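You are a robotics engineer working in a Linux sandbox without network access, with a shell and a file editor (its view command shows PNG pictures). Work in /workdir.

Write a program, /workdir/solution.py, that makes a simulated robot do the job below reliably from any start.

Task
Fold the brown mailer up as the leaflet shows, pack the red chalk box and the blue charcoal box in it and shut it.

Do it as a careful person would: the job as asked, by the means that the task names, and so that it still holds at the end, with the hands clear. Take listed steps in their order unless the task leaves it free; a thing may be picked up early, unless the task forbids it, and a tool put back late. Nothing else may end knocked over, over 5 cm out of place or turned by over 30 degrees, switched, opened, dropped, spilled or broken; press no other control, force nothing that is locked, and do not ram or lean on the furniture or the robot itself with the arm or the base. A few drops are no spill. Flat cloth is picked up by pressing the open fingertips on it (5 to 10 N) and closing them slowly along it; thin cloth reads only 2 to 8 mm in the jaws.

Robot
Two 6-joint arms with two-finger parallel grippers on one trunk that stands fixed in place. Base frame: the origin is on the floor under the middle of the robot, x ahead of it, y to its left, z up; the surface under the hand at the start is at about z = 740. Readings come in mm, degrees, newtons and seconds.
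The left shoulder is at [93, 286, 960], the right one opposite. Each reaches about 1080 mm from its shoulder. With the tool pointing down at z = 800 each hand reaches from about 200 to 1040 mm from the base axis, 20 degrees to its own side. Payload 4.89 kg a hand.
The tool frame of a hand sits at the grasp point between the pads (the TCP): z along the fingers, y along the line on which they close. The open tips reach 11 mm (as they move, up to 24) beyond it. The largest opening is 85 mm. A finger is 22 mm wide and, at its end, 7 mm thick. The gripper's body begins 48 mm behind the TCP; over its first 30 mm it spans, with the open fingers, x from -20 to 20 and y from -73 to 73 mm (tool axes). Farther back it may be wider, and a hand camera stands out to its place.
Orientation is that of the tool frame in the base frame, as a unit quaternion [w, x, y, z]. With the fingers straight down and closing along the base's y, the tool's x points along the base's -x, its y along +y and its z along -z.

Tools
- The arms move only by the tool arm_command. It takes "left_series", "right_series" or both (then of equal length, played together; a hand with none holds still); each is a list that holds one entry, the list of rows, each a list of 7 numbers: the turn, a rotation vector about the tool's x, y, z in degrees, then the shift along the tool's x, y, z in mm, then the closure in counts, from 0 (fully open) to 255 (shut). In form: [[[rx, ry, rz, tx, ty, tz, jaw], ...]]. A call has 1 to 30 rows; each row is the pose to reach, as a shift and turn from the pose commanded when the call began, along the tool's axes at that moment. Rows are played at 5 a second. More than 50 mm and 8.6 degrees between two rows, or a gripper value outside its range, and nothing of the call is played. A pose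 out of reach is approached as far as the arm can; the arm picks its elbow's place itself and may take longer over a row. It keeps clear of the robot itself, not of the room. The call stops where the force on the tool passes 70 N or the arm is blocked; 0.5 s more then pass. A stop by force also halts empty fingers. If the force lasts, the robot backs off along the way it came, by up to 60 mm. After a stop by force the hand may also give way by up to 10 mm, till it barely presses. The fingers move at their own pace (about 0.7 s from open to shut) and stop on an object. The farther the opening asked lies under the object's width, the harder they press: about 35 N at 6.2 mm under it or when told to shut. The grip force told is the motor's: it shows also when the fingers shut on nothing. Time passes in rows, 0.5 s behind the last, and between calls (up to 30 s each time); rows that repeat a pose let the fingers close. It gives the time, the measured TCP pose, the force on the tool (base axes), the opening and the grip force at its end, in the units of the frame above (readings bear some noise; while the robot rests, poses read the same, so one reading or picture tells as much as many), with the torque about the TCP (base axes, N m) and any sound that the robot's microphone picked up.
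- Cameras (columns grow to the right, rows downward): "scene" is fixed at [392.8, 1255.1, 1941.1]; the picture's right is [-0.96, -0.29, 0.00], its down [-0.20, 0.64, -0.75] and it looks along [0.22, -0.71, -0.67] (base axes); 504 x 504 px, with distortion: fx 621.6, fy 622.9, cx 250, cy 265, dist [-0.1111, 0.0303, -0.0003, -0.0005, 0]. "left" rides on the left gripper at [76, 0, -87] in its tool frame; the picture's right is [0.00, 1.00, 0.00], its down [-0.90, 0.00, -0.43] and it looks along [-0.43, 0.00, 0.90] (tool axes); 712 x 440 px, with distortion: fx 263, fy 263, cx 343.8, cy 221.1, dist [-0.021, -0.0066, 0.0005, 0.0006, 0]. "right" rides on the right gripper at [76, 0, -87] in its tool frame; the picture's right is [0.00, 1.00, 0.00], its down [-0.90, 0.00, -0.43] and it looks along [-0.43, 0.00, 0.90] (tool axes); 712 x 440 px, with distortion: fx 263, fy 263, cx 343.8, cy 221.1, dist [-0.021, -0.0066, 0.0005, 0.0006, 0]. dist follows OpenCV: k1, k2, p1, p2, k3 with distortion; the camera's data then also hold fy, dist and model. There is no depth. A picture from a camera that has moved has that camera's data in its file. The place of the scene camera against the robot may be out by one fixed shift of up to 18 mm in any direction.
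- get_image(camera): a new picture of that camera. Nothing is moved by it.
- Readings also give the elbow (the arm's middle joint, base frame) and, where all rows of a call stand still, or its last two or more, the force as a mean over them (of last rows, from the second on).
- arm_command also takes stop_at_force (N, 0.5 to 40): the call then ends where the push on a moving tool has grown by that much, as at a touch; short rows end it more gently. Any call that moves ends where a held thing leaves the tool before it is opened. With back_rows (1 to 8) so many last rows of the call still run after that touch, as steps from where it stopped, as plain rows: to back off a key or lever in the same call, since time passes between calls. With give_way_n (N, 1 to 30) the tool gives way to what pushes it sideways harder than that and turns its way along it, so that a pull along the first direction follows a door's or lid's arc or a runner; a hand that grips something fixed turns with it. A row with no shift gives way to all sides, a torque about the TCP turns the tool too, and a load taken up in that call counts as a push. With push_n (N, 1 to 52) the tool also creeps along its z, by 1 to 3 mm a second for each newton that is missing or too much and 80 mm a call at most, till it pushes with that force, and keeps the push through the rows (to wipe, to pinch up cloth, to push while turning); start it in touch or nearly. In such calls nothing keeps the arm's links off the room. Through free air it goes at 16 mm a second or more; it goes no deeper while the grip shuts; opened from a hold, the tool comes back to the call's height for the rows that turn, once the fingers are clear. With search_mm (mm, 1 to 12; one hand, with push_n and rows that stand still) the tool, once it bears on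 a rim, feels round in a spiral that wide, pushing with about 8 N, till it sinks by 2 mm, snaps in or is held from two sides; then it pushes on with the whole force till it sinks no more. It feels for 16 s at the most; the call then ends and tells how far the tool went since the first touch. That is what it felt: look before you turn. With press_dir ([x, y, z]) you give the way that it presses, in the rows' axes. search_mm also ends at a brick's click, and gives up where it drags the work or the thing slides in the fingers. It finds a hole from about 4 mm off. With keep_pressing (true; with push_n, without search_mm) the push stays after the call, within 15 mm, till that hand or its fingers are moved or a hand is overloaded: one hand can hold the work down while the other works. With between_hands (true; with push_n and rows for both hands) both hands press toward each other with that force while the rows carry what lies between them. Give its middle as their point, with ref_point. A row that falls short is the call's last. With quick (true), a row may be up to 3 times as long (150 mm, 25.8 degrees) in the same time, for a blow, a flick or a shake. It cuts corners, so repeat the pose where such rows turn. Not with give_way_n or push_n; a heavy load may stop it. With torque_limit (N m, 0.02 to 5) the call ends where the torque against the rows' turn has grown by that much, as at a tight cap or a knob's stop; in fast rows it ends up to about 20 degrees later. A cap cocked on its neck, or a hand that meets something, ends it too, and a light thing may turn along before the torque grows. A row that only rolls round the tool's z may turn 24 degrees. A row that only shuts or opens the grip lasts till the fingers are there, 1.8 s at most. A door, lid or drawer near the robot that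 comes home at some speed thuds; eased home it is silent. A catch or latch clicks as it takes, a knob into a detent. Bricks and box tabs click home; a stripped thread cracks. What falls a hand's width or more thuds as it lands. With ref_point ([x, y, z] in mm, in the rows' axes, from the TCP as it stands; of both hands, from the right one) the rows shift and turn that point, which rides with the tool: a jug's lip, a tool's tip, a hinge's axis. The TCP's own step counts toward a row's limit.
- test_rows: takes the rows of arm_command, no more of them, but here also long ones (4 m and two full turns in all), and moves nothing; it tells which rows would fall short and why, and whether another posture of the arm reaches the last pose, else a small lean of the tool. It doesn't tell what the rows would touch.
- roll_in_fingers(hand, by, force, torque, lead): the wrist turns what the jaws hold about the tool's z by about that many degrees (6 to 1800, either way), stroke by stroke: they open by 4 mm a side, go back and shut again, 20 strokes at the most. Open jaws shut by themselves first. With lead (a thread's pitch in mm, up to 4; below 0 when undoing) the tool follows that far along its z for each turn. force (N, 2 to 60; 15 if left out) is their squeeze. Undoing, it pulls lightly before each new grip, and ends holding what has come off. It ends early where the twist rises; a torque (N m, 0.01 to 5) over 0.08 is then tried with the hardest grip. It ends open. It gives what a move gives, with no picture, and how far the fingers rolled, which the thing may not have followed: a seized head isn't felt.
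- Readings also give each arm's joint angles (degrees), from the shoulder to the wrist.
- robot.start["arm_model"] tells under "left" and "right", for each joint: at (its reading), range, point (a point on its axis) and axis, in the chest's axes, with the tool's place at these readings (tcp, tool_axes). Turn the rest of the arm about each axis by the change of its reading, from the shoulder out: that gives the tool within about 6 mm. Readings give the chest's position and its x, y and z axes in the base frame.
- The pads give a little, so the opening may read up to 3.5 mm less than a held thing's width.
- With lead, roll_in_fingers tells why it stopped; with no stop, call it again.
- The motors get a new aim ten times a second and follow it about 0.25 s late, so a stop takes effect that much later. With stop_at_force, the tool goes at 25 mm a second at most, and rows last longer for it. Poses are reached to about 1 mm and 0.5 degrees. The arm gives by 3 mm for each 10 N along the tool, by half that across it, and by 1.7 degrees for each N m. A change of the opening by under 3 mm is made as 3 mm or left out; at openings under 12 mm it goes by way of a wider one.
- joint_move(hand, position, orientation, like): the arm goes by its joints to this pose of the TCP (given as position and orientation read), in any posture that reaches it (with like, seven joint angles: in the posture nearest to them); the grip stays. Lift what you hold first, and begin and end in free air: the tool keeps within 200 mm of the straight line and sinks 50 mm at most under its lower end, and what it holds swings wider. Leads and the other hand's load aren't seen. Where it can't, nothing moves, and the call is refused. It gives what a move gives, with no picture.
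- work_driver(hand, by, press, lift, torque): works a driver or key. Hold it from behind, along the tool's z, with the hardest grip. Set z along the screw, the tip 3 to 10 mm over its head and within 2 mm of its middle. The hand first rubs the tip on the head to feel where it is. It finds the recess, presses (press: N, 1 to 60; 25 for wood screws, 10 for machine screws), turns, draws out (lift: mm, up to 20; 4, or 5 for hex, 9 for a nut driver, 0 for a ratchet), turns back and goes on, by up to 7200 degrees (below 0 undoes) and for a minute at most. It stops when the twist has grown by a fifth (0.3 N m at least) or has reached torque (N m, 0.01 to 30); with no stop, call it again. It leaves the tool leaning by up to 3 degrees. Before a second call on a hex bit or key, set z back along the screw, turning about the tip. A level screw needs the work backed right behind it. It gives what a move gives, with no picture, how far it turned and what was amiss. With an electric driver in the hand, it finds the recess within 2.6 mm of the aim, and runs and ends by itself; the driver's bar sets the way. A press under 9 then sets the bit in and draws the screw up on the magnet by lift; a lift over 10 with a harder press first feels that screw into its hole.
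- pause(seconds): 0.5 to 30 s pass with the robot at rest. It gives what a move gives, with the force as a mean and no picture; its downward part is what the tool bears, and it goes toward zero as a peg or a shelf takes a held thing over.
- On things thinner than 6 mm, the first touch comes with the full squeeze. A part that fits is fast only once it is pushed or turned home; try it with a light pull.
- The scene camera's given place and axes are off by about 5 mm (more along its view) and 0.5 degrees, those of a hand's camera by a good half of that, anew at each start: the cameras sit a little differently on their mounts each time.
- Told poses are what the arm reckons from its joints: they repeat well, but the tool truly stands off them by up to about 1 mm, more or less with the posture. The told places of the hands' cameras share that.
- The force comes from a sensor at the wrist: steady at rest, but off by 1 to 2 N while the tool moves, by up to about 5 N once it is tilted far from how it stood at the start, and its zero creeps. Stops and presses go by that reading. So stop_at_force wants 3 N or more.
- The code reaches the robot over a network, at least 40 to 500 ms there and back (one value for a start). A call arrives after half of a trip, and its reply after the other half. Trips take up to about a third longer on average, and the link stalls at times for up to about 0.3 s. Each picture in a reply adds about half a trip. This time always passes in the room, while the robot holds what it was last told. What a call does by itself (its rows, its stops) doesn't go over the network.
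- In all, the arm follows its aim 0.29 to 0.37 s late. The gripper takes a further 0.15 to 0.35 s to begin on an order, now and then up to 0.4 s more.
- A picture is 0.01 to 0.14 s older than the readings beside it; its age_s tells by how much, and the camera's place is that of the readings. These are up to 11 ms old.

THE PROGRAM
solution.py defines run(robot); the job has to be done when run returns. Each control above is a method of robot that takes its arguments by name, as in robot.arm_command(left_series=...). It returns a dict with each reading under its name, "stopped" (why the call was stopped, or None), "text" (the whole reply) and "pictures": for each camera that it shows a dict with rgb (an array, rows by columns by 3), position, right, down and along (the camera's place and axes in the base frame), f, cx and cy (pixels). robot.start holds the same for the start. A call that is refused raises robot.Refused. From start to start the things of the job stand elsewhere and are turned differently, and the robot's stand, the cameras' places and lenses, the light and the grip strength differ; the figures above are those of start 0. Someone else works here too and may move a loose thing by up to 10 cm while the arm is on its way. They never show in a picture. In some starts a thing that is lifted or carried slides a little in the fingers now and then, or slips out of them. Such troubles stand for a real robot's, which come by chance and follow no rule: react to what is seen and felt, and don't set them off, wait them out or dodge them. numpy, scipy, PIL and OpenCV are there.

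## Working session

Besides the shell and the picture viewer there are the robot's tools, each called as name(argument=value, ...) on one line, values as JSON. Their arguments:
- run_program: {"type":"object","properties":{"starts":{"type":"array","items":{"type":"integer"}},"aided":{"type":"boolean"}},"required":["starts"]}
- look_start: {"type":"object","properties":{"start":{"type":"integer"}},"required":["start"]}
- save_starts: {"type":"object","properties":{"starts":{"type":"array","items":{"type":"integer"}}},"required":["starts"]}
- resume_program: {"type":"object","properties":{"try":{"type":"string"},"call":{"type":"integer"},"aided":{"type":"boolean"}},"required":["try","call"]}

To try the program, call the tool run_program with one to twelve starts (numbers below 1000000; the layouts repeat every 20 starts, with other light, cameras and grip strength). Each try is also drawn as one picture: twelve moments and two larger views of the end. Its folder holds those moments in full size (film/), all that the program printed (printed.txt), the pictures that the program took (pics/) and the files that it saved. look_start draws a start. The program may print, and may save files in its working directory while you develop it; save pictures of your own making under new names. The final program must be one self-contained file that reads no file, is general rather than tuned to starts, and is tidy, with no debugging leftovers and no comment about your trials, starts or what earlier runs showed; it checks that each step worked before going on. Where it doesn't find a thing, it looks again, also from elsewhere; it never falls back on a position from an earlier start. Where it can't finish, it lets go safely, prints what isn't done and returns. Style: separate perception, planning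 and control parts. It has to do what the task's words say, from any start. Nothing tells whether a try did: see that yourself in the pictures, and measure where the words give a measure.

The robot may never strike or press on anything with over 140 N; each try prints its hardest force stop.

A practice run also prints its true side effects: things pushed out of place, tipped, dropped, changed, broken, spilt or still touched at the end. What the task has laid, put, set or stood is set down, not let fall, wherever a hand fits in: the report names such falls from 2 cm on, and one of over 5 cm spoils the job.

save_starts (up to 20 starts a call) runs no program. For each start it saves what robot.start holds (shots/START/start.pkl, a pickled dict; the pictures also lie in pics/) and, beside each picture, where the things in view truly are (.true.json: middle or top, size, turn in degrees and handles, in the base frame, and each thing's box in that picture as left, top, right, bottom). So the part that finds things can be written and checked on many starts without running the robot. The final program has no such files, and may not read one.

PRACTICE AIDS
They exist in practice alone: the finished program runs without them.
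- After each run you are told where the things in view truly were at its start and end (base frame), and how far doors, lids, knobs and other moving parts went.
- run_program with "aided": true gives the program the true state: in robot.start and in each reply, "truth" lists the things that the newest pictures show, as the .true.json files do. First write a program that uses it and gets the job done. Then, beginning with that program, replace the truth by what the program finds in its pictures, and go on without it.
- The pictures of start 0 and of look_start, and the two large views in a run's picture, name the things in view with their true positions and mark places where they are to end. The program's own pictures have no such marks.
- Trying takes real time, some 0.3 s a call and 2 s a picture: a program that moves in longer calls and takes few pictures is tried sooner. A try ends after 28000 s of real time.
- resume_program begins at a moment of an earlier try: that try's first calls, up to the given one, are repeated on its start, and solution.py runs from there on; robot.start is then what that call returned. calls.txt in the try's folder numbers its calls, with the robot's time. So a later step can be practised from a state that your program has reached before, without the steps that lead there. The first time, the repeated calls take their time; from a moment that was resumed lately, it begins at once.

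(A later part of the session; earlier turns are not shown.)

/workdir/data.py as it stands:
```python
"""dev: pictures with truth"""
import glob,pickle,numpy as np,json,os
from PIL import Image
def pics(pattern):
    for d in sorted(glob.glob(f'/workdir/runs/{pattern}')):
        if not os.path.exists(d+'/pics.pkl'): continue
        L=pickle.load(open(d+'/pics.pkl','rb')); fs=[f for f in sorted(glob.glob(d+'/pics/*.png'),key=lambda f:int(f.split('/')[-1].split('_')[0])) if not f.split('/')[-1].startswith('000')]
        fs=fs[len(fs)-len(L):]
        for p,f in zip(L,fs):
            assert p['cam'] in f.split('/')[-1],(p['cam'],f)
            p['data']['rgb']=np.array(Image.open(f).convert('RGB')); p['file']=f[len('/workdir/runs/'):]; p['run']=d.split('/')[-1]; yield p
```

```bash
cd /workdir
sed -n '/== 3/,$p' runs/031_start4/log.txt | sed 's/stopped in row/stop/; s/the force on the tool changed.*/TOUCH/; s/ g[0-9.]* / /g' | cut -c1-175
```

```text
== 3 fold the back wall up (after call 40)
#41 t83.8 fold_back_wall.move_both l:F[ 0.5 -0.6 -1. ] w0.0 r:F[-0.1 -0.6  0. ] w0.0 |  
#42 t89.1 bent.move_both l:F[ 2.9 -2.7 -4.1] w0.0 r:F[ 1.5  0.  -1.6] w0.0 |  
#43 t91.4 fold_back_wall.bent l:F[ 3.1 -2.7 -2.7] w0.0 | M=(-1,0,7,-1,16) 
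#44 t92.9 fold_back_wall.bent r:F[ 1.7 -0.3 -1.4] w0.0 | M=(-1,0,6,-1,16) 
#45 t94.4 fold_back_wall.bent l:F[ 3.4 -2.5 -4. ] w0.0 | M=(-2,-2,5,0,12) rwing=1 
#46 t96.1 bent.holding l:F[ 2.5 -2.5 -4. ] w0.0 |  
#47 t97.2 bent.holding l:F[ 2.7 -2.4 -3.9] w0.0 |  
#48 t99.8 holding.press l:F[ 3.3 -0.2 37.2] w0.0 | B=11 M=(-2,-2,1,0,0) lid=5 rwing=14 
#49 t104.7 bent.stroke r:F[12.4  0.4  4. ] w0.0 | B=143 lbe=-16 lid=3 rbe=-16 rwing=10 
#50 t108.6 stroke.grip r:F[9.9 0.  3.6] w0.0 | B=144 lbe=-22 lid=1 rbe=-22 
#51 t113.2 bent.stroke r:F[ 1.6  0.7 -1.4] w0.0 | B=81 lbe=-8 rbe=-8 
   spring 9.88
#52 t114.3 holding.back_off l:F[ 2.8 -2.4 -3.8] w0.0 |  
#53 t115.5 bent.holding l:F[ 2.5 -2.3 -4.5] w0.0 |  
== 4 fold the front wall up (after call 53)
#54 t118.8 fold_front_wall.holding l:F[ 0.4 -0.3  0.5] w0.0 |  
#55 t120.1 fold_front_wall.holding l:F[ 0.2 -0.6  0.5] w0.0 | B=80 
#56 t122.8 holding.press l:F[-8.6  2.8 34.7] w0.0 | B=79 
#57 t129.1 fold.stroke r:F[-0.6  0.4 -1.5] w0.0 |  
#58 t134.4 fold.stroke r:F[-8.9 -0.3  9.6] w0.0 | F=144 M=(-2,1,1,1,0) lfe=-20 rfe=-20 
#59 t138.3 stroke.grip r:F[-6.   0.3  7.2] w0.0 | F=146 lfe=-27 rfe=-27 
#60 t144.2 fold.stroke r:F[ 1.4 -0.1 -0.7] w0.0 | F=83 lfe=-11 rfe=-11 
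   spring 10.24
#61 t145.2 holding.back_off l:F[ 0.6 -0.5  0.3] w0.0 | M=(-2,0,1,1,0) 
== 5 fold the ears in (after call 61)
#62 t147.5 fold_ears.holding l:F[ 1.5 -1.1  0.4] w0.0 |  
#63 t148.6 fold_ears.holding l:F[ 1.2 -1.3  0.4] w0.0 |  
#64 t151.3 holding.press l:F[-5.7  1.7 30.8] w0.0 | M=(-2,1,1,1,0) 
#65 t154.3 fold.stroke r:F[ 1.2 -0.1 -0.9] w0.0 |  
#66 t157.9 fold.stroke r:F[ 1.7 -1.6 -0.5] w0.0 | F=80 rfe=148 
#67 t161.8 stroke.grip r:F[ 2.  -1.2 -0.4] w0.0 | rfe=147 
#68 t163.9 fold.stroke r:F[ 1.  -0.8 -1. ] w0.0 | F=79 rfe=84 
   spring 1.45
#69 t166.4 fold.stroke r:F[ 1.5 -0.3 -0.5] w0.0 |  
#70 t170.1 fold.stroke r:F[ 0.5 -1.5 -0.8] w0.0 | B=78 rbe=143 
#71 t174.0 stroke.grip r:F[ 0.5 -1.  -0.5] w0.0 |  
#72 t176.1 fold.stroke r:F[ 1.1  0.  -1.6] w0.0 | rbe=82 
   spring 1.22
#73 t177.4 holding.back_off l:F[ 1.1 -0.9 -0.8] w0.0 | M=(-3,0,1,1,0) 
#74 t178.7 fold_ears.holding l:F[ 0.9 -0.9 -0.2] w0.0 |  
#75 t180.8 fold_ears l:F[ 1.9 -0.1  1.5] w0.0 |  
#76 t184.1 fold_ears.holding r:F[ 0.2 -0.6 -0.7] w0.0 |  
#77 t185.2 fold_ears.holding r:F[ 0.3 -0.3 -0.7] w0.0 |  
#78 t187.9 holding.press r:F[-7.  -3.3 30.7] w0.0 |  
#79 t191.0 fold.stroke l:F[ 2.8 -0.2  0.7] w0.0 |  
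#80 t194.7 fold.stroke l:F[3.1 1.1 1.5] w0.0 | F=82 lfe=147 
#81 t198.6 stroke.grip l:F[3.1 0.9 1.5] w0.0 |  
#82 t201.5 fold.stroke l:F[ 2.6 -0.4  1.3] w0.0 | F=81 lfe=84 
   spring 1.39
#83 t204.8 fold.stroke l:F[ 2.5 -0.6  1.5] w0.0 |  
#84 t208.5 fold.stroke l:F[1.8 1.  0.7] w0.0 | B=79 M=(-3,1,1,1,0) lbe=149 
#85 t212.4 stroke.grip l:F[1.9 0.8 0.9] w0.0 |  
#86 t214.5 fold.stroke l:F[ 2.8 -0.8  0.8] w0.0 | B=78 lbe=85 lwing=1 
   spring 1.64
#87 t215.8 holding.back_off r:F[-0.1  0.  -0.8] w0.0 | M=(-2,-1,1,1,0) 
#88 t217.1 fold_ears.holding r:F[ 0.3 -0.3 -0.9] w0.0 |  
== 6 fold the side walls up (after call 88)
#89 t220.4 raise_sides.holding r:F[-0.3 -0.1 -0.3] w0.0 |  
#90 t222.5 raise_sides.holding r:F[-1.2 -0.5 -0.3] w0.0 |  
#91 t225.2 holding.press r:F[-7.3 -6.5 26.8] w0.0 | M=(-2,0,2,0,0) 
#92 t229.8 fold.stroke l:F[ 3.3 -1.8 -1.1] w0.0 | M=(-3,0,2,0,0) 
#93 t233.3 fold.stroke l:F[ 3.7 -1.2 -2.3] w0.0 | lin=11 ltop=85 
#94 t237.2 stroke.grip l:F[ 4.2 -1.3 -1.1] w0.0 | lin=10 
#95 t241.3 fold.stroke l:F[ 2.4 -0.7  0.8] w0.0 | lin=1 ltop=47 
   spring 1.03
#96 t242.6 holding.back_off r:F[-0.3 -0.1 -0.3] w0.0 | M=(-3,-1,1,1,0) 
#97 t245.5 raise_sides.holding r:F[-0.4  0.  -0.4] w0.0 |  
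#98 t249.3 raise_sides.holding r:F[ 0.6 -0.1 -0.9] w0.0 |  
#99 t250.4 raise_sides.holding r:F[ 0.1 -0.7 -0.5] w0.0 |  
#100 t253.1 holding.press r:F[-6.4 -0.6 30.8] w0.0 |  
#101 t257.4 fold.stroke l:F[ 3.7 -2.2 -1.4] w0.0 | lout=1 
#102 t260.9 fold.stroke l:F[ 4.3 -0.8 -1.9] w0.0 | F=80 lbe=89 lfe=89 lout=90 ltop=46 
#103 t264.7 stroke.grip l:F[ 4.2 -0.9 -1.2] w0.0 |  
#104 t268.8 fold.stroke l:F[ 2.6 -0.7  0.7] w0.0 | lbe=85 lfe=84 
   spring 1.41
#105 t270.1 holding.back_off r:F[ 0.8 -0.2 -1. ] w0.0 | M=(-2,-2,1,1,0) 
#106 t271.4 raise_sides.holding r:F[ 0.4 -0.1 -0.8] w0.0 | lout=48 
#107 t274.1 raise_sides r:F[ 1.3  0.2 -1.2] w0.0 |  
#108 t279.3 raise_sides.holding l:F[ 0.4 -0.7 -0.9] w0.0 | B=77 M=(1,3,1,-1,0) 
#109 t281.4 raise_sides.holding l:F[ 0.4 -0.8 -0.2] w0.0 |  
#110 t284.1 holding.press l:F[-6.7  5.8 25.5] w0.0 | M=(1,3,2,-1,0) 
#111 t289.4 fold.stroke r:F[ 0.2  0.5 -2.8] w0.0 |  
#112 t292.9 fold.stroke r:F[ 0.6 -0.9 -3. ] w0.0 | rin=11 rtop=84 
#113 t296.8 stroke.grip r:F[ 0.9 -0.9 -1.7] w0.0 | rtop=85 
#114 t300.9 fold.stroke r:F[ 1.1  0.4 -1.3] w0.0 | M=(2,3,2,-1,0) rin=1 rtop=47 
   spring 1.91
#115 t302.2 holding.back_off l:F[ 0.8 -0.7 -0.7] w0.0 | M=(1,2,1,-1,0) 
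#116 t305.1 raise_sides.holding l:F[ 0.1 -1.1 -0.5] w0.0 | lin=2 ltop=47 
#117 t308.8 raise_sides.holding l:F[ 1.  -1.4  0.3] w0.0 |  
#118 t309.9 raise_sides.holding l:F[ 1.3 -1.   0. ] w0.0 |  
#119 t312.6 holding.press l:F[-5.4  1.  29.5] w0.0 |  
#120 t319.3 raise_sides r:F[ 1.  -0.6 -1.7] w0.0 | B=81 rtop=46 
#121 t322.6 raise_sides r:F[ 1.   0.1 -1.7] w0.0 | F=84 lin=1 
#122 t326.9 fold.stroke r:F[-0.1  0.8 -3.1] w0.0 | rout=1 
#123 t330.4 fold.stroke r:F[ 0.6 -1.1 -3.6] w0.0 | B=80 F=83 rbe=90 rfe=90 rout=90 
#124 t334.3 stroke.grip r:F[ 1.3 -1.1 -2.7] w0.0 |  
#125 t338.4 fold.stroke r:F[ 1.5  0.3 -1.1] w0.0 | M=(1,3,1,-1,0) rfe=84 
   spring 2.39
#126 t339.7 holding.back_off l:F[ 1.1 -1.1  0.3] w0.0 | B=79 M=(0,2,1,-1,0) 
#127 t341.0 raise_sides.holding l:F[ 1.  -1.3  0. ] w0.0 |  
== 7 roll the inner walls down (after call 127)
#128 t342.5 roll_sides.holding l:F[ 1.  -1.1  0.6] w0.0 |  
#129 t343.6 roll_sides.holding l:F[ 1.6 -1.3  0.8] w0.0 | rbe=82 
#130 t346.3 holding.press l:F[-5.6  1.6 29.4] w0.0 |  
#131 t348.4 roll_sides.roll r:F[-0.3  0.1 -1.1] w49.9 | rout=49 
#132 t351.9 roll_sides.roll r:F[ 0.3 -3.6  1.5] w50.9 | F=82 rbe=96 rfe=91 rin=18 rout=90 rtop=74 
#133 t355.1 roll_sides.roll r:F[-0.2 -2.  -0.7] w35.2 | B=80 rbe=91 rfe=89 rin=77 rout=89 rtop=73 stop 12 (right hand): the held thing left the tool; the commanded pose is now
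#134 t356.6 roll_sides.roll r:F[ 0.4 -0.7  0.6] w34.8 | rbe=89 rout=88 
#135 t360.1 roll_sides.roll r:F[-1.4  2.4  0.1] w13.2 | rbe=90 rin=108 rout=90 rtop=67 stop 9 (right hand): the held thing left the tool; the commanded pose is now the measure
#136 t360.9 roll_sides.roll r:F[0.3 1.6 0.1] w12.8 | rtop=68 
#137 t363.0 roll.pinch_wall r:F[-1.8 -0.6 -0.9] w9.6 | B=81 rfe=90 rin=112 
#138 t364.3 holding.back_off l:F[ 1.4 -0.7  0.2] w0.0 | M=(0,2,2,0,0) 
#139 t365.6 roll_sides.holding l:F[ 0.8 -1.6  0. ] w0.0 |  
#140 t369.1 latch.holding l:F[ 2.3 -0.4  1.4] w0.0 |  
#141 t370.2 latch.holding l:F[ 2.4 -0.5  0.8] w0.0 |  
#142 t372.9 holding.press l:F[-0.8  0.7 21.3] w0.0 | rin=108 rtop=72 
#143 t376.2 roll_sides.latch r:F[-0.2 -0.2 -0.9] w13.9 | B=82 rbe=89 rfe=89 rin=98 rtop=81 heard: click
#144 t378.7 latch.pinch_wall r:F[-0.3 -1.5 -0.9] w9.6 | B=86 F=88 M=(0,2,1,0,0) lid=-2 rin=92 rtop=89 
#145 t379.8 holding.back_off l:F[ 1.7 -1.4  1. ] w0.0 | B=87 rfe=90 rin=89 rtop=92 
#146 t381.3 latch.holding l:F[ 2.5 -0.9  1.2] w0.0 | B=88 lid=-1 rfe=89 
#147 t383.2 roll_sides l:F[ 0.2 -1.7 -1. ] w0.0 | M=(0,2,2,0,0) 
#148 t385.0 roll_sides.roll l:F[ 1.7 -1.3  0.2] w50.4 | lout=47 
#149 t388.5 roll_sides.roll l:F[ 1.9 -0.9  1. ] w50.4 | lbe=90 lfe=90 lin=7 lout=90 ltop=84 rbe=90 rfe=90 
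#150 t391.4 roll_sides.roll l:F[ 1.5 -2.9  1.4] w34.4 | M=(0,2,1,0,0) lin=50 ltop=99 stop 12 (left hand): the held thing left the tool; the commanded pose is now the measured 
#151 t392.3 roll_sides.roll l:F[ 1.6 -2.3  0.8] w34.4 | rbe=89 rfe=89 
#152 t395.6 roll_sides.roll l:F[ 1.3 -4.2 -2. ] w16.1 | M=(-2,2,4,0,2) lbe=89 lfe=89 lin=96 lout=89 ltop=75 rbe=90 rfe=90 
#153 t397.7 roll.pinch_wall l:F[ 0.7 -0.9 -3.6] w9.6 | M=(-1,2,4,0,2) lbe=90 lfe=90 lin=110 lout=90 ltop=70 rtop=91 
#154 t400.4 roll_sides.let_go_of_wall r:F[-0.1 -0.6 -0.4] w31.9 | M=(0,2,6,0,1) lin=109 ltop=72 rbe=89 rfe=89 rtop=90 
#155 t401.7 roll_sides.let_go_of_wall r:F[-0.1  0.3 -1.7] w31.9 |  
#156 t405.2 latch.holding r:F[ 1.1 -0.6 -1.1] w0.0 | M=(0,1,6,0,2) lid=-2 lin=108 
#157 t406.3 latch.holding r:F[ 1.1 -0.6 -1.4] w0.0 |  
#158 t409.0 holding.press r:F[-0.3 -3.5 15.2] w0.0 | B=89 F=89 M=(-1,2,4,1,3) lin=87 ltop=94 heard: click
#159 t412.9 roll_sides.latch l:F[ 0.2 -1.5 -0.8] w13.7 | M=(-1,7,2,3,1) lbe=89 lfe=89 lid=-3 lin=85 ltop=95 
#160 t415.8 latch.pinch_wall l:F[2.3 1.1 0.3] w10.3 | M=(-1,7,2,3,0) 
#161 t416.9 holding.back_off r:F[ 0.9 -0.5 -1.8] w0.0 | M=(0,4,2,1,0) lbe=90 lfe=90 lin=86 
#162 t418.6 latch.holding r:F[ 0.8  0.3 -2. ] w0.0 | M=(0,4,1,1,0) lid=-1 rwing=9 
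#163 t420.2 roll_sides r:F[ 0.5  0.7 -1.4] w0.0 | M=(0,4,1,0,0) 
#164 t422.3 roll_sides l:F[ 0.4 -1.6 -1.2] w9.6 | M=(0,64,2,0,0) 
== 8 fold the lid's wings (after call 164)
#165 t425.2 fold.stroke r:F[ 1.3 -0.5 -1.3] w0.0 | M=(0,2,2,0,0) blue=(-327,101,8,-7,0) red=(370,20,8,90,0) 
#166 t429.3 fold.stroke r:F[-0.8 -0.9 -1.6] w0.0 | M=(0,4,3,1,1) lid=-3 rwing=160 
#167 t433.2 stroke.grip r:F[-0.8 -0.9 -1.7] w0.0 |  
#168 t435.9 fold.stroke r:F[ 1.2  0.  -1.6] w0.0 | M=(1,3,2,0,0) lid=-2 rwing=92 
   spring 2.17
#169 t438.4 fold_wings.hold_tray r:F[-0.6 -0.1 -0.9] w31.9 | F=90 M=(0,2,2,0,0) 
#170 t440.1 fold_wings.hold_tray r:F[-0.3  0.1 -0.9] w31.9 | ltop=94 
#171 t442.6 hold_tray.pinch_wall r:F[-0.5 -1.3 -1.3] w9.6 | rbe=90 rfe=90 rin=90 
#172 t444.4 hold_tray.let_go_of_wall l:F[ 0.4 -1.6 -1. ] w31.9 | M=(-1,3,2,0,0) lbe=89 lfe=89 ltop=93 
#173 t445.7 hold_tray.let_go_of_wall l:F[ 0.9 -2.  -1.1] w31.9 |  
#174 t447.8 fold_wings.hold_tray l:F[ 2.3 -0.6  1.5] w0.0 |  
#175 t450.5 fold.stroke l:F[ 2.3 -0.1  2.1] w0.0 |  
#176 t454.6 fold.stroke l:F[1.1 0.6 1.6] w0.0 | M=(0,6,3,-2,1) lwing=158 
#177 t458.5 stroke.grip l:F[1.  0.4 1.5] w0.0 |  
#178 t461.1 fold.stroke l:F[ 1.8 -0.7  1.6] w0.0 | M=(-1,3,2,0,0) lwing=91 rbe=89 rfe=89 
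   spring 1.52
== 9 fold the tuck flap (after call 178)
#179 t465.4 fold_tuck_flap.gripped l:F[-0.3  0.4  0.7] w50.4 | M=(-1,2,2,0,0) lid=-1 
#180 t467.7 fold_tuck_flap.gripped l:F[0.1 0.1 1.1] w2.9 | lid=0 rbe=90 rfe=90 rin=91 
#181 t472.9 fold_tuck_flap.stroke l:F[ 5.7 -4.1  1.8] w2.9 | M=(-1,1,3,0,1) lid=-64 rbe=89 tuck=139 
#182 t476.8 stroke.grip l:F[ 4.4 -3.8  0.7] w2.9 |  
#183 t482.3 fold_tuck_flap.stroke l:F[ 0.1 -0.4  0.2] w0.0 | B=90 M=(-1,2,2,0,1) lid=-36 rbe=90 
   spring 5.82
== 10 pack the blue charcoal box (after call 183)
#184 t485.0 insert.pick l:F[-0.7  0.1  0.5] w63.1 |  
#185 tNone insert.pick  |  {'camera': 'left'}
#186 t487.1 insert.pick l:F[-0.1 -0.4  0.9] w63.1 |  
#187 t489.2 pick.feel l:F[-0.5 -0.1  1.1] w63.1 |  
#188 t491.5 insert.pick l:F[ 0.1 -0.5  0.3] w34.4 | blue=(-327,99,9,-8,0) 
#189 t494.6 packed.insert l:F[ 0.  -0.7 -0.2] w34.4 | blue=(-201,-10,91,0,0) 
#190 t497.6 packed.insert l:F[-0.2 -0.2  0.1] w34.4 | blue=(-6,1,90,0,0) tuck=80 
#191 t501.3 insert.feel l:F[-0.1 -0.6  0.8] w34.4 | blue=(-6,1,16,0,0) rfe=89 
#192 t503.2 insert.grip l:F[ 0.1 -0.6  0.7] w39.1 | M=(-1,2,2,0,0) blue=(-6,1,12,0,0) rfe=90 
#193 t504.9 packed.insert l:F[ 0.5  0.2 -0.1] w39.1 |  
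#194 t507.0 packed.push_back l:F[-0.1 -0.3  0.3] w0.0 | rfe=89 
#195 t508.9 packed.push_back l:F[-1.1  0.3  3.3] w0.0 | M=(-1,3,2,0,0) blue=(-6,7,11,0,0) rfe=90 
#196 t511.7 push_back.feel l:F[-0.3 -0.4  0.9] w0.0 | M=(-1,6,2,-1,0) blue=(-5,38,11,-1,0) rbe=89 rfe=89 stop 9 (left hand): TOUCH
#197 t512.8 push_back.back_off l:F[ 0.4 -0.2  1.1] w0.0 | M=(-1,5,2,-1,0) blue=(-6,31,19,-1,31) rbe=90 
#198 t513.6 packed.push_back l:F[ 0.  -0.4  0.1] w0.0 | M=(-1,5,2,0,0) blue=(-6,37,12,0,0) lid=-35 rfe=90 
#199 t515.5 packed.lay_flat l:F[ 0.5 -0.2  0.8] w0.0 | rfe=89 
#200 t518.2 lay_flat.feel l:F[ 0.1 -0.4  1.7] w0.0 | M=(-1,5,1,0,0) blue=(-6,37,11,0,0) rfe=90 stop 9 (left hand): TOUCH
#201 t519.3 lay_flat.back_off l:F[ 0.3 -0.3  0.9] w0.0 | M=(-1,4,2,0,0) blue=(-6,37,12,0,0) 
#202 t520.4 packed.lay_flat l:F[0.2 0.  0.3] w0.0 |  
#203 t522.3 pack.packed l:F[0.2 0.1 0.3] w85.2 | blue=(-6,36,11,0,0) 
#204 tNone pack.packed  | M=(-1,4,1,0,0) {'camera': 'left'}
== 11 pack the red chalk box (after call 204)
#205 t527.2 packed.hold_tray l:F[ 0.8 -1.7 -0.9] w31.9 | M=(-1,4,2,0,0) blue=(-6,36,12,0,0) 
#206 t529.7 packed.hold_tray l:F[ 1.  -1.5 -0.2] w31.9 |  
#207 t532.2 hold_tray.pinch_wall l:F[ 1.  -1.3 -0.6] w9.6 | blue=(-6,36,11,0,0) lbe=90 lin=87 
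#208 t534.1 hold_tray.let_go_of_wall r:F[-1.2 -0.3 -1. ] w31.9 | blue=(-6,36,12,0,0) rbe=89 rfe=89 rtop=88 
#209 t535.4 hold_tray.let_go_of_wall r:F[-0.9 -0.3 -1.4] w31.9 | blue=(-6,37,12,0,0) 
#210 t537.4 packed.hold_tray r:F[ 1.  -0.5 -1.8] w0.0 | blue=(-6,37,11,0,0) 
#211 t540.1 insert.pick r:F[-0.3 -0.7 -0.5] w73.6 | blue=(-6,37,12,0,0) 
#212 tNone insert.pick  |  {'camera': 'right'}
#213 t542.3 insert.pick r:F[-0.5 -0.4 -0.2] w73.6 | blue=(-6,37,11,0,0) 
#214 t544.4 pick.feel r:F[-0.7 -1.4  0. ] w73.6 | blue=(-6,37,12,0,0) 
#215 t546.6 insert.pick r:F[-0.8 -1.2 -0.1] w44.9 | red=(369,20,9,90,0) 
#216 t551.3 packed.insert r:F[-0.6 -1.1 -1.3] w44.9 | red=(202,-20,89,-180,0) 
#217 t554.4 packed.insert r:F[-0.6 -5.9 -1.2] w44.9 | M=(-2,5,2,0,0) blue=(-8,37,12,0,0) red=(8,-9,88,-180,0) 
#218 t557.9 insert.feel r:F[-0.1 -0.9 -0.9] w44.9 | M=(-1,4,1,0,0) blue=(-6,37,11,0,0) red=(6,-9,22,-180,0) 
#219 t560.0 insert.grip r:F[ 1.7 -0.1 -0.1] w48.8 | F=89 M=(0,3,1,-1,0) blue=(-5,35,11,-1,0) red=(6,-10,11,179,0) 
#220 t561.7 packed.insert r:F[-0.9 -1.2 -0.7] w49.2 | M=(0,4,2,0,0) blue=(-6,36,12,0,0) red=(6,-9,12,179,0) 
#221 t563.6 packed.lay_flat r:F[-0.8 -0.8  0.1] w0.0 | M=(0,4,1,0,0) blue=(-6,36,11,0,0) red=(6,-9,11,179,0) 
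#222 t566.2 lay_flat.feel r:F[-0.2 -0.7  0.6] w0.0 | M=(-1,4,1,0,0) stop 9 (right hand): TOUCH
#223 t567.3 lay_flat.back_off r:F[-0.4 -0.5 -0.3] w0.0 | M=(-1,4,2,0,0) blue=(-6,36,12,0,0) red=(6,-9,12,-180,0) 
#224 t568.4 packed.lay_flat r:F[-0.5 -0.6  0. ] w0.0 |  
#225 t570.2 pack.packed r:F[-0.7 -0.8 -0.2] w84.8 | M=(0,4,1,0,0) blue=(-6,36,11,0,0) red=(6,-8,11,-180,0) 
#226 tNone pack.packed  | M=(-1,4,1,0,0) {'camera': 'right'}
== 12 shut the lid (after call 226)
#227 t572.8 shut_lid.let_go_of_wall l:F[ 0.7 -1.4 -0.7] w31.9 | lbe=89 ltop=92 
#228 t574.0 shut_lid.let_go_of_wall l:F[ 0.5 -1.8 -0.9] w31.9 |  
#229 t576.1 shut_lid l:F[ 2.6 -0.8  1.2] w0.0 |  
#230 t578.0 shut_lid.holding l:F[ 3.5 -0.6  0.9] w0.0 |  
#231 t579.1 shut_lid.holding l:F[ 4.2 -0.2  1.7] w0.0 |  
#232 t581.8 holding.press l:F[-1.3  0.2 21.3] w0.0 | lbe=90 lfe=90 
#233 t583.5 shut_lid r:F[-0.8 -0.9 -0.1] w84.8 |  right hand out of reach, approached as far as the arm can: row 4 (row 4: joint 3 at its end (1 is at the shoul
STOPPED a pose is out of reach
END B=90 F=89 M=(-1,4,1,0,0) blue=(-6,36,11,0,0) lbe=90 lfe=90 lid=-35 lin=87 lout=90 ltop=92 lwing=91 rbe=89 red=(6,-8,11,-180,0) rfe=89 rin=91 rout=90 rtop=88 rwing=92 tuck=
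```

```bash
cd /workdir && sed -n '/== 2/,$p' runs/031_start7/log.txt | sed 's/stopped in row/stop/; s/the force on the tool changed.*/TOUCH/; s/ g[0-9.]* / /g' | cut -c1-150 | grep -v "|  $" | tail -62; tail -3 runs/031_start4/log.txt | cut -c1-400; sed -n '/== 2/,/== 3/p' runs/031_start4/log.txt | grep slide_blank | cut -c1-150
```

```text
#38 t76.2 slide_blank.move_both l:F[0.3 0.2 0.1] w0.0 r:F[-1.6  1.9  6. ] w0.0 | M=(1,24,2,2,0) 
#40 tNone place_blank.blank_is_at  |  {'camera': 'right'}
#41 tNone place_blank.blank_is_at  |  {'camera': 'left'}
#43 tNone place_blank.survey  |  {'camera': 'right'}
#44 tNone place_blank.survey  |  {'camera': 'left'}
#46 tNone slide_blank.blank_is_at  |  {'camera': 'right'}
#47 tNone slide_blank.blank_is_at  |  {'camera': 'left'}
#50 t91.9 slide_blank.move_both l:F[1.9 2.9 3. ] w0.0 r:F[-0.8 -2.   0. ] w0.0 | M=(4,21,2,3,0) 
#51 t94.3 slide_blank.move_both l:F[0.9 2.5 3.1] w0.0 r:F[-0.4 -1.3 -0.5] w0.0 | M=(-1,1,2,1,0) lin=1 ltop=1 rfe=1 
#52 t95.6 slide_blank.move_both l:F[-0.3 -0.4  0.4] w0.0 r:F[ 0.3 -0.8 -0.1] w0.0 | rfe=0 
#54 tNone place_blank.blank_is_at  |  {'camera': 'right'}
#55 tNone place_blank.blank_is_at  |  {'camera': 'left'}
== 3 fold the back wall up (after call 55)
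#58 t108.4 fold_back_wall.bent l:F[0.3 1.6 0.7] w0.0 | M=(-1,-1,6,1,16) 
#60 t111.3 fold_back_wall.bent l:F[ 0.2  1.2 -0.5] w0.0 | M=(-1,-1,5,1,12) rwing=1 
#63 t116.7 holding.press l:F[ 2.9  3.3 36.6] w0.0 | B=10 M=(-1,-1,1,1,0) lid=5 rwing=14 
#64 t121.6 bent.stroke r:F[8.3 0.  3.9] w0.0 | B=142 lbe=-14 lid=4 rbe=-14 
#65 t125.5 stroke.grip r:F[ 7.2 -0.5  3.2] w0.0 | B=143 lbe=-19 lid=3 rbe=-19 
#66 t130.0 bent.stroke r:F[-0.4  0.1 -0.7] w0.0 | B=80 lbe=-6 lid=1 rbe=-6 
   spring 8.42
== 4 fold the front wall up (after call 68)
#71 t139.6 holding.press l:F[-9.6  3.9 35.2] w0.0 | B=79 
#73 t150.9 fold.stroke r:F[-6.9  0.9  8.6] w0.0 | F=144 M=(-1,1,1,2,0) lfe=-19 rfe=-19 
#74 t154.8 stroke.grip r:F[-3.6  1.1  6.1] w0.0 | F=146 lfe=-27 rfe=-27 
#75 t160.7 fold.stroke r:F[ 0.6 -0.5 -0.6] w0.0 | F=83 lfe=-11 rfe=-11 
   spring 10.26
== 5 fold the ears in (after call 76)
#81 t174.4 fold.stroke r:F[ 1.4 -1.8 -0.8] w0.0 | F=80 rfe=148 
#82 t178.3 stroke.grip r:F[ 1.2 -1.6 -0.7] w0.0 | F=79 
#83 t180.4 fold.stroke r:F[ 0.7 -0.3 -1.3] w0.0 | F=78 rfe=85 
   spring 1.29
#85 t186.5 fold.stroke r:F[-0.4 -2.  -1.1] w0.0 | B=77 rbe=143 
#87 t192.6 fold.stroke r:F[ 0.7 -0.4 -1.1] w0.0 | B=76 rbe=82 
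   spring 1.76
#88 t193.9 holding.back_off l:F[-0.6  0.8  0.1] w0.0 | M=(-2,0,1,2,0) 
#95 t210.9 fold.stroke l:F[-2.4  2.   1.5] w0.0 | F=80 lfe=144 
#96 t214.8 stroke.grip l:F[-2.7  1.9  1.6] w0.0 | lfe=143 
#97 t216.9 fold.stroke l:F[-3.4  0.8  0.7] w0.0 | lfe=82 
   spring 0.86
#99 t223.0 fold.stroke l:F[-4.7  5.4 -0.6] w0.0 | B=79 M=(-2,1,1,1,0) lbe=149 
#100 t226.9 stroke.grip l:F[-4.1  5.1 -0.4] w0.0 | M=(-2,2,1,1,0) 
#101 t229.0 fold.stroke l:F[-3.5  1.3  0.5] w0.0 | B=77 lbe=86 lwing=1 
   spring 4.13
#102 t230.3 holding.back_off r:F[ 1.2  0.3 -2.2] w0.0 | M=(-1,0,1,1,0) 
== 6 fold the side walls up (after call 103)
#106 t239.6 holding.press r:F[-6.  -5.7 24.8] w0.0 | M=(-1,0,2,1,0) 
#108 t247.7 fold.stroke l:F[-1.8  3.7  0.7] w0.0 | lin=11 ltop=84 
#109 t251.6 stroke.grip l:F[-1.6  3.7  1.1] w0.0 | ltop=85 
#110 t255.7 fold.stroke l:F[-3.3  1.   0.7] w0.0 | lin=1 ltop=46 
   spring 1.89
#111 t257.0 holding.back_off r:F[ 0.8  0.9 -1.4] w0.0 | M=(-1,-1,1,1,0) 
#116 t270.1 fold.stroke l:F[-2.5  2.5  0.8] w0.0 | lout=2 
#117 t273.6 fold.stroke l:F[-1.6  3.7  0.3] w0.0 | lbe=89 lfe=89 lout=88 
#119 t281.5 fold.stroke l:F[-3.2  0.7  0.6] w0.0 | lbe=86 lfe=82 
   spring 1.24
#120 t282.8 holding.back_off r:F[ 1.8 -0.1 -2.1] w0.0 | M=(0,-2,1,1,0) 
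#121 t284.2 raise_sides.holding r:F[ 1.7  0.  -2.2] w0.0 | lout=48 
#123 t290.4 raise_sides.holding l:F[0.7 0.8 0.2] w0.0 | B=76 M=(26,10,1,5,0) rbe=81 
#124 t292.4 raise_sides.holding l:F[ 2.5  3.  52.7] w0.0 | F=93 M=(26,10,4,5,1) lfe=88 rfe=83 rout=2 
#125 t295.1 holding.press l:F[ 7.2 -0.4 25.1] w0.0 | M=(26,9,2,5,0) rout=0 
STOPPED the left hand found nothing to hold down
END B=76 F=93 M=(26,9,2,5,0) blue=(-448,155,8,-120,0) lbe=86 lfe=88 lid=1 lin=1 lout=48 ltop=46 lwing=1 rbe=81 red=(371,90,8,90,0) rfe=83 rwing=14
#233 t583.5 shut_lid r:F[-0.8 -0.9 -0.1] w84.8 g0.1 |  right hand out of reach, approached as far as the arm can: row 4 (row 4: joint 3 at its end (1 is at the shoul
STOPPED a pose is out of reach
END B=90 F=89 M=(-1,4,1,0,0) blue=(-6,36,11,0,0) lbe=90 lfe=90 lid=-35 lin=87 lout=90 ltop=92 lwing=91 rbe=89 red=(6,-8,11,-180,0) rfe=89 rin=91 rout=90 rtop=88 rwing=92 tuck=80
#30 t66.6 slide_blank.move_both l:F[ 0.1 -0.6  0.1] w0.0 g17.5 r:F[-0.6 -0.5  0.4] w0.0 g17.0 |  
#31 tNone slide_blank.blank_is_at  |  {'camera': 'right'}
#32 tNone slide_blank.blank_is_at  |  {'camera': 'left'}
#33 t68.5 slide_blank.move_both l:F[-0.4 -0.5 -0.3] w0.0 g17.5 r:F[-0.1 -0.4 -0.4] w0.0 g17.4 |  
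#34 t70.2 slide_blank.feel_both l:F[-0.5 -0.1  1.4] w0.0 g17.6 r:F[-0.1 -0.1  0.3] w0.0 g16.5 |  
#35 t72.3 slide_blank.move_both l:F[-1.2  2.   3.4] w0.0 g18.1 r:F[ 0.1 -1.6  3. ] w0.0 g17.3 | M=(-55,82,2,-14,0) 
#36 t77.2 slide_blank.move_both l:F[0.1 0.9 0.2] w0.0 g17.4 r:F[ 2.1 -2.1  2.6] w0.0 g18.0 | M=(-1,2,2,-1,0) lfe=-1 
#37 t78.5 slide_blank.move_both l:F[-0.4 -0.1 -0.1] w0.0 g17.8 r:F[-0.3 -0.5 -0.3] w0.0 g17.6 |  
#38 t80.3 slide_blank.move_both l:F[0.3 0.  0.3] w0.0 g17.9 r:F[-0.3 -0.4  0.2] w0.0 g17.4 |  
```

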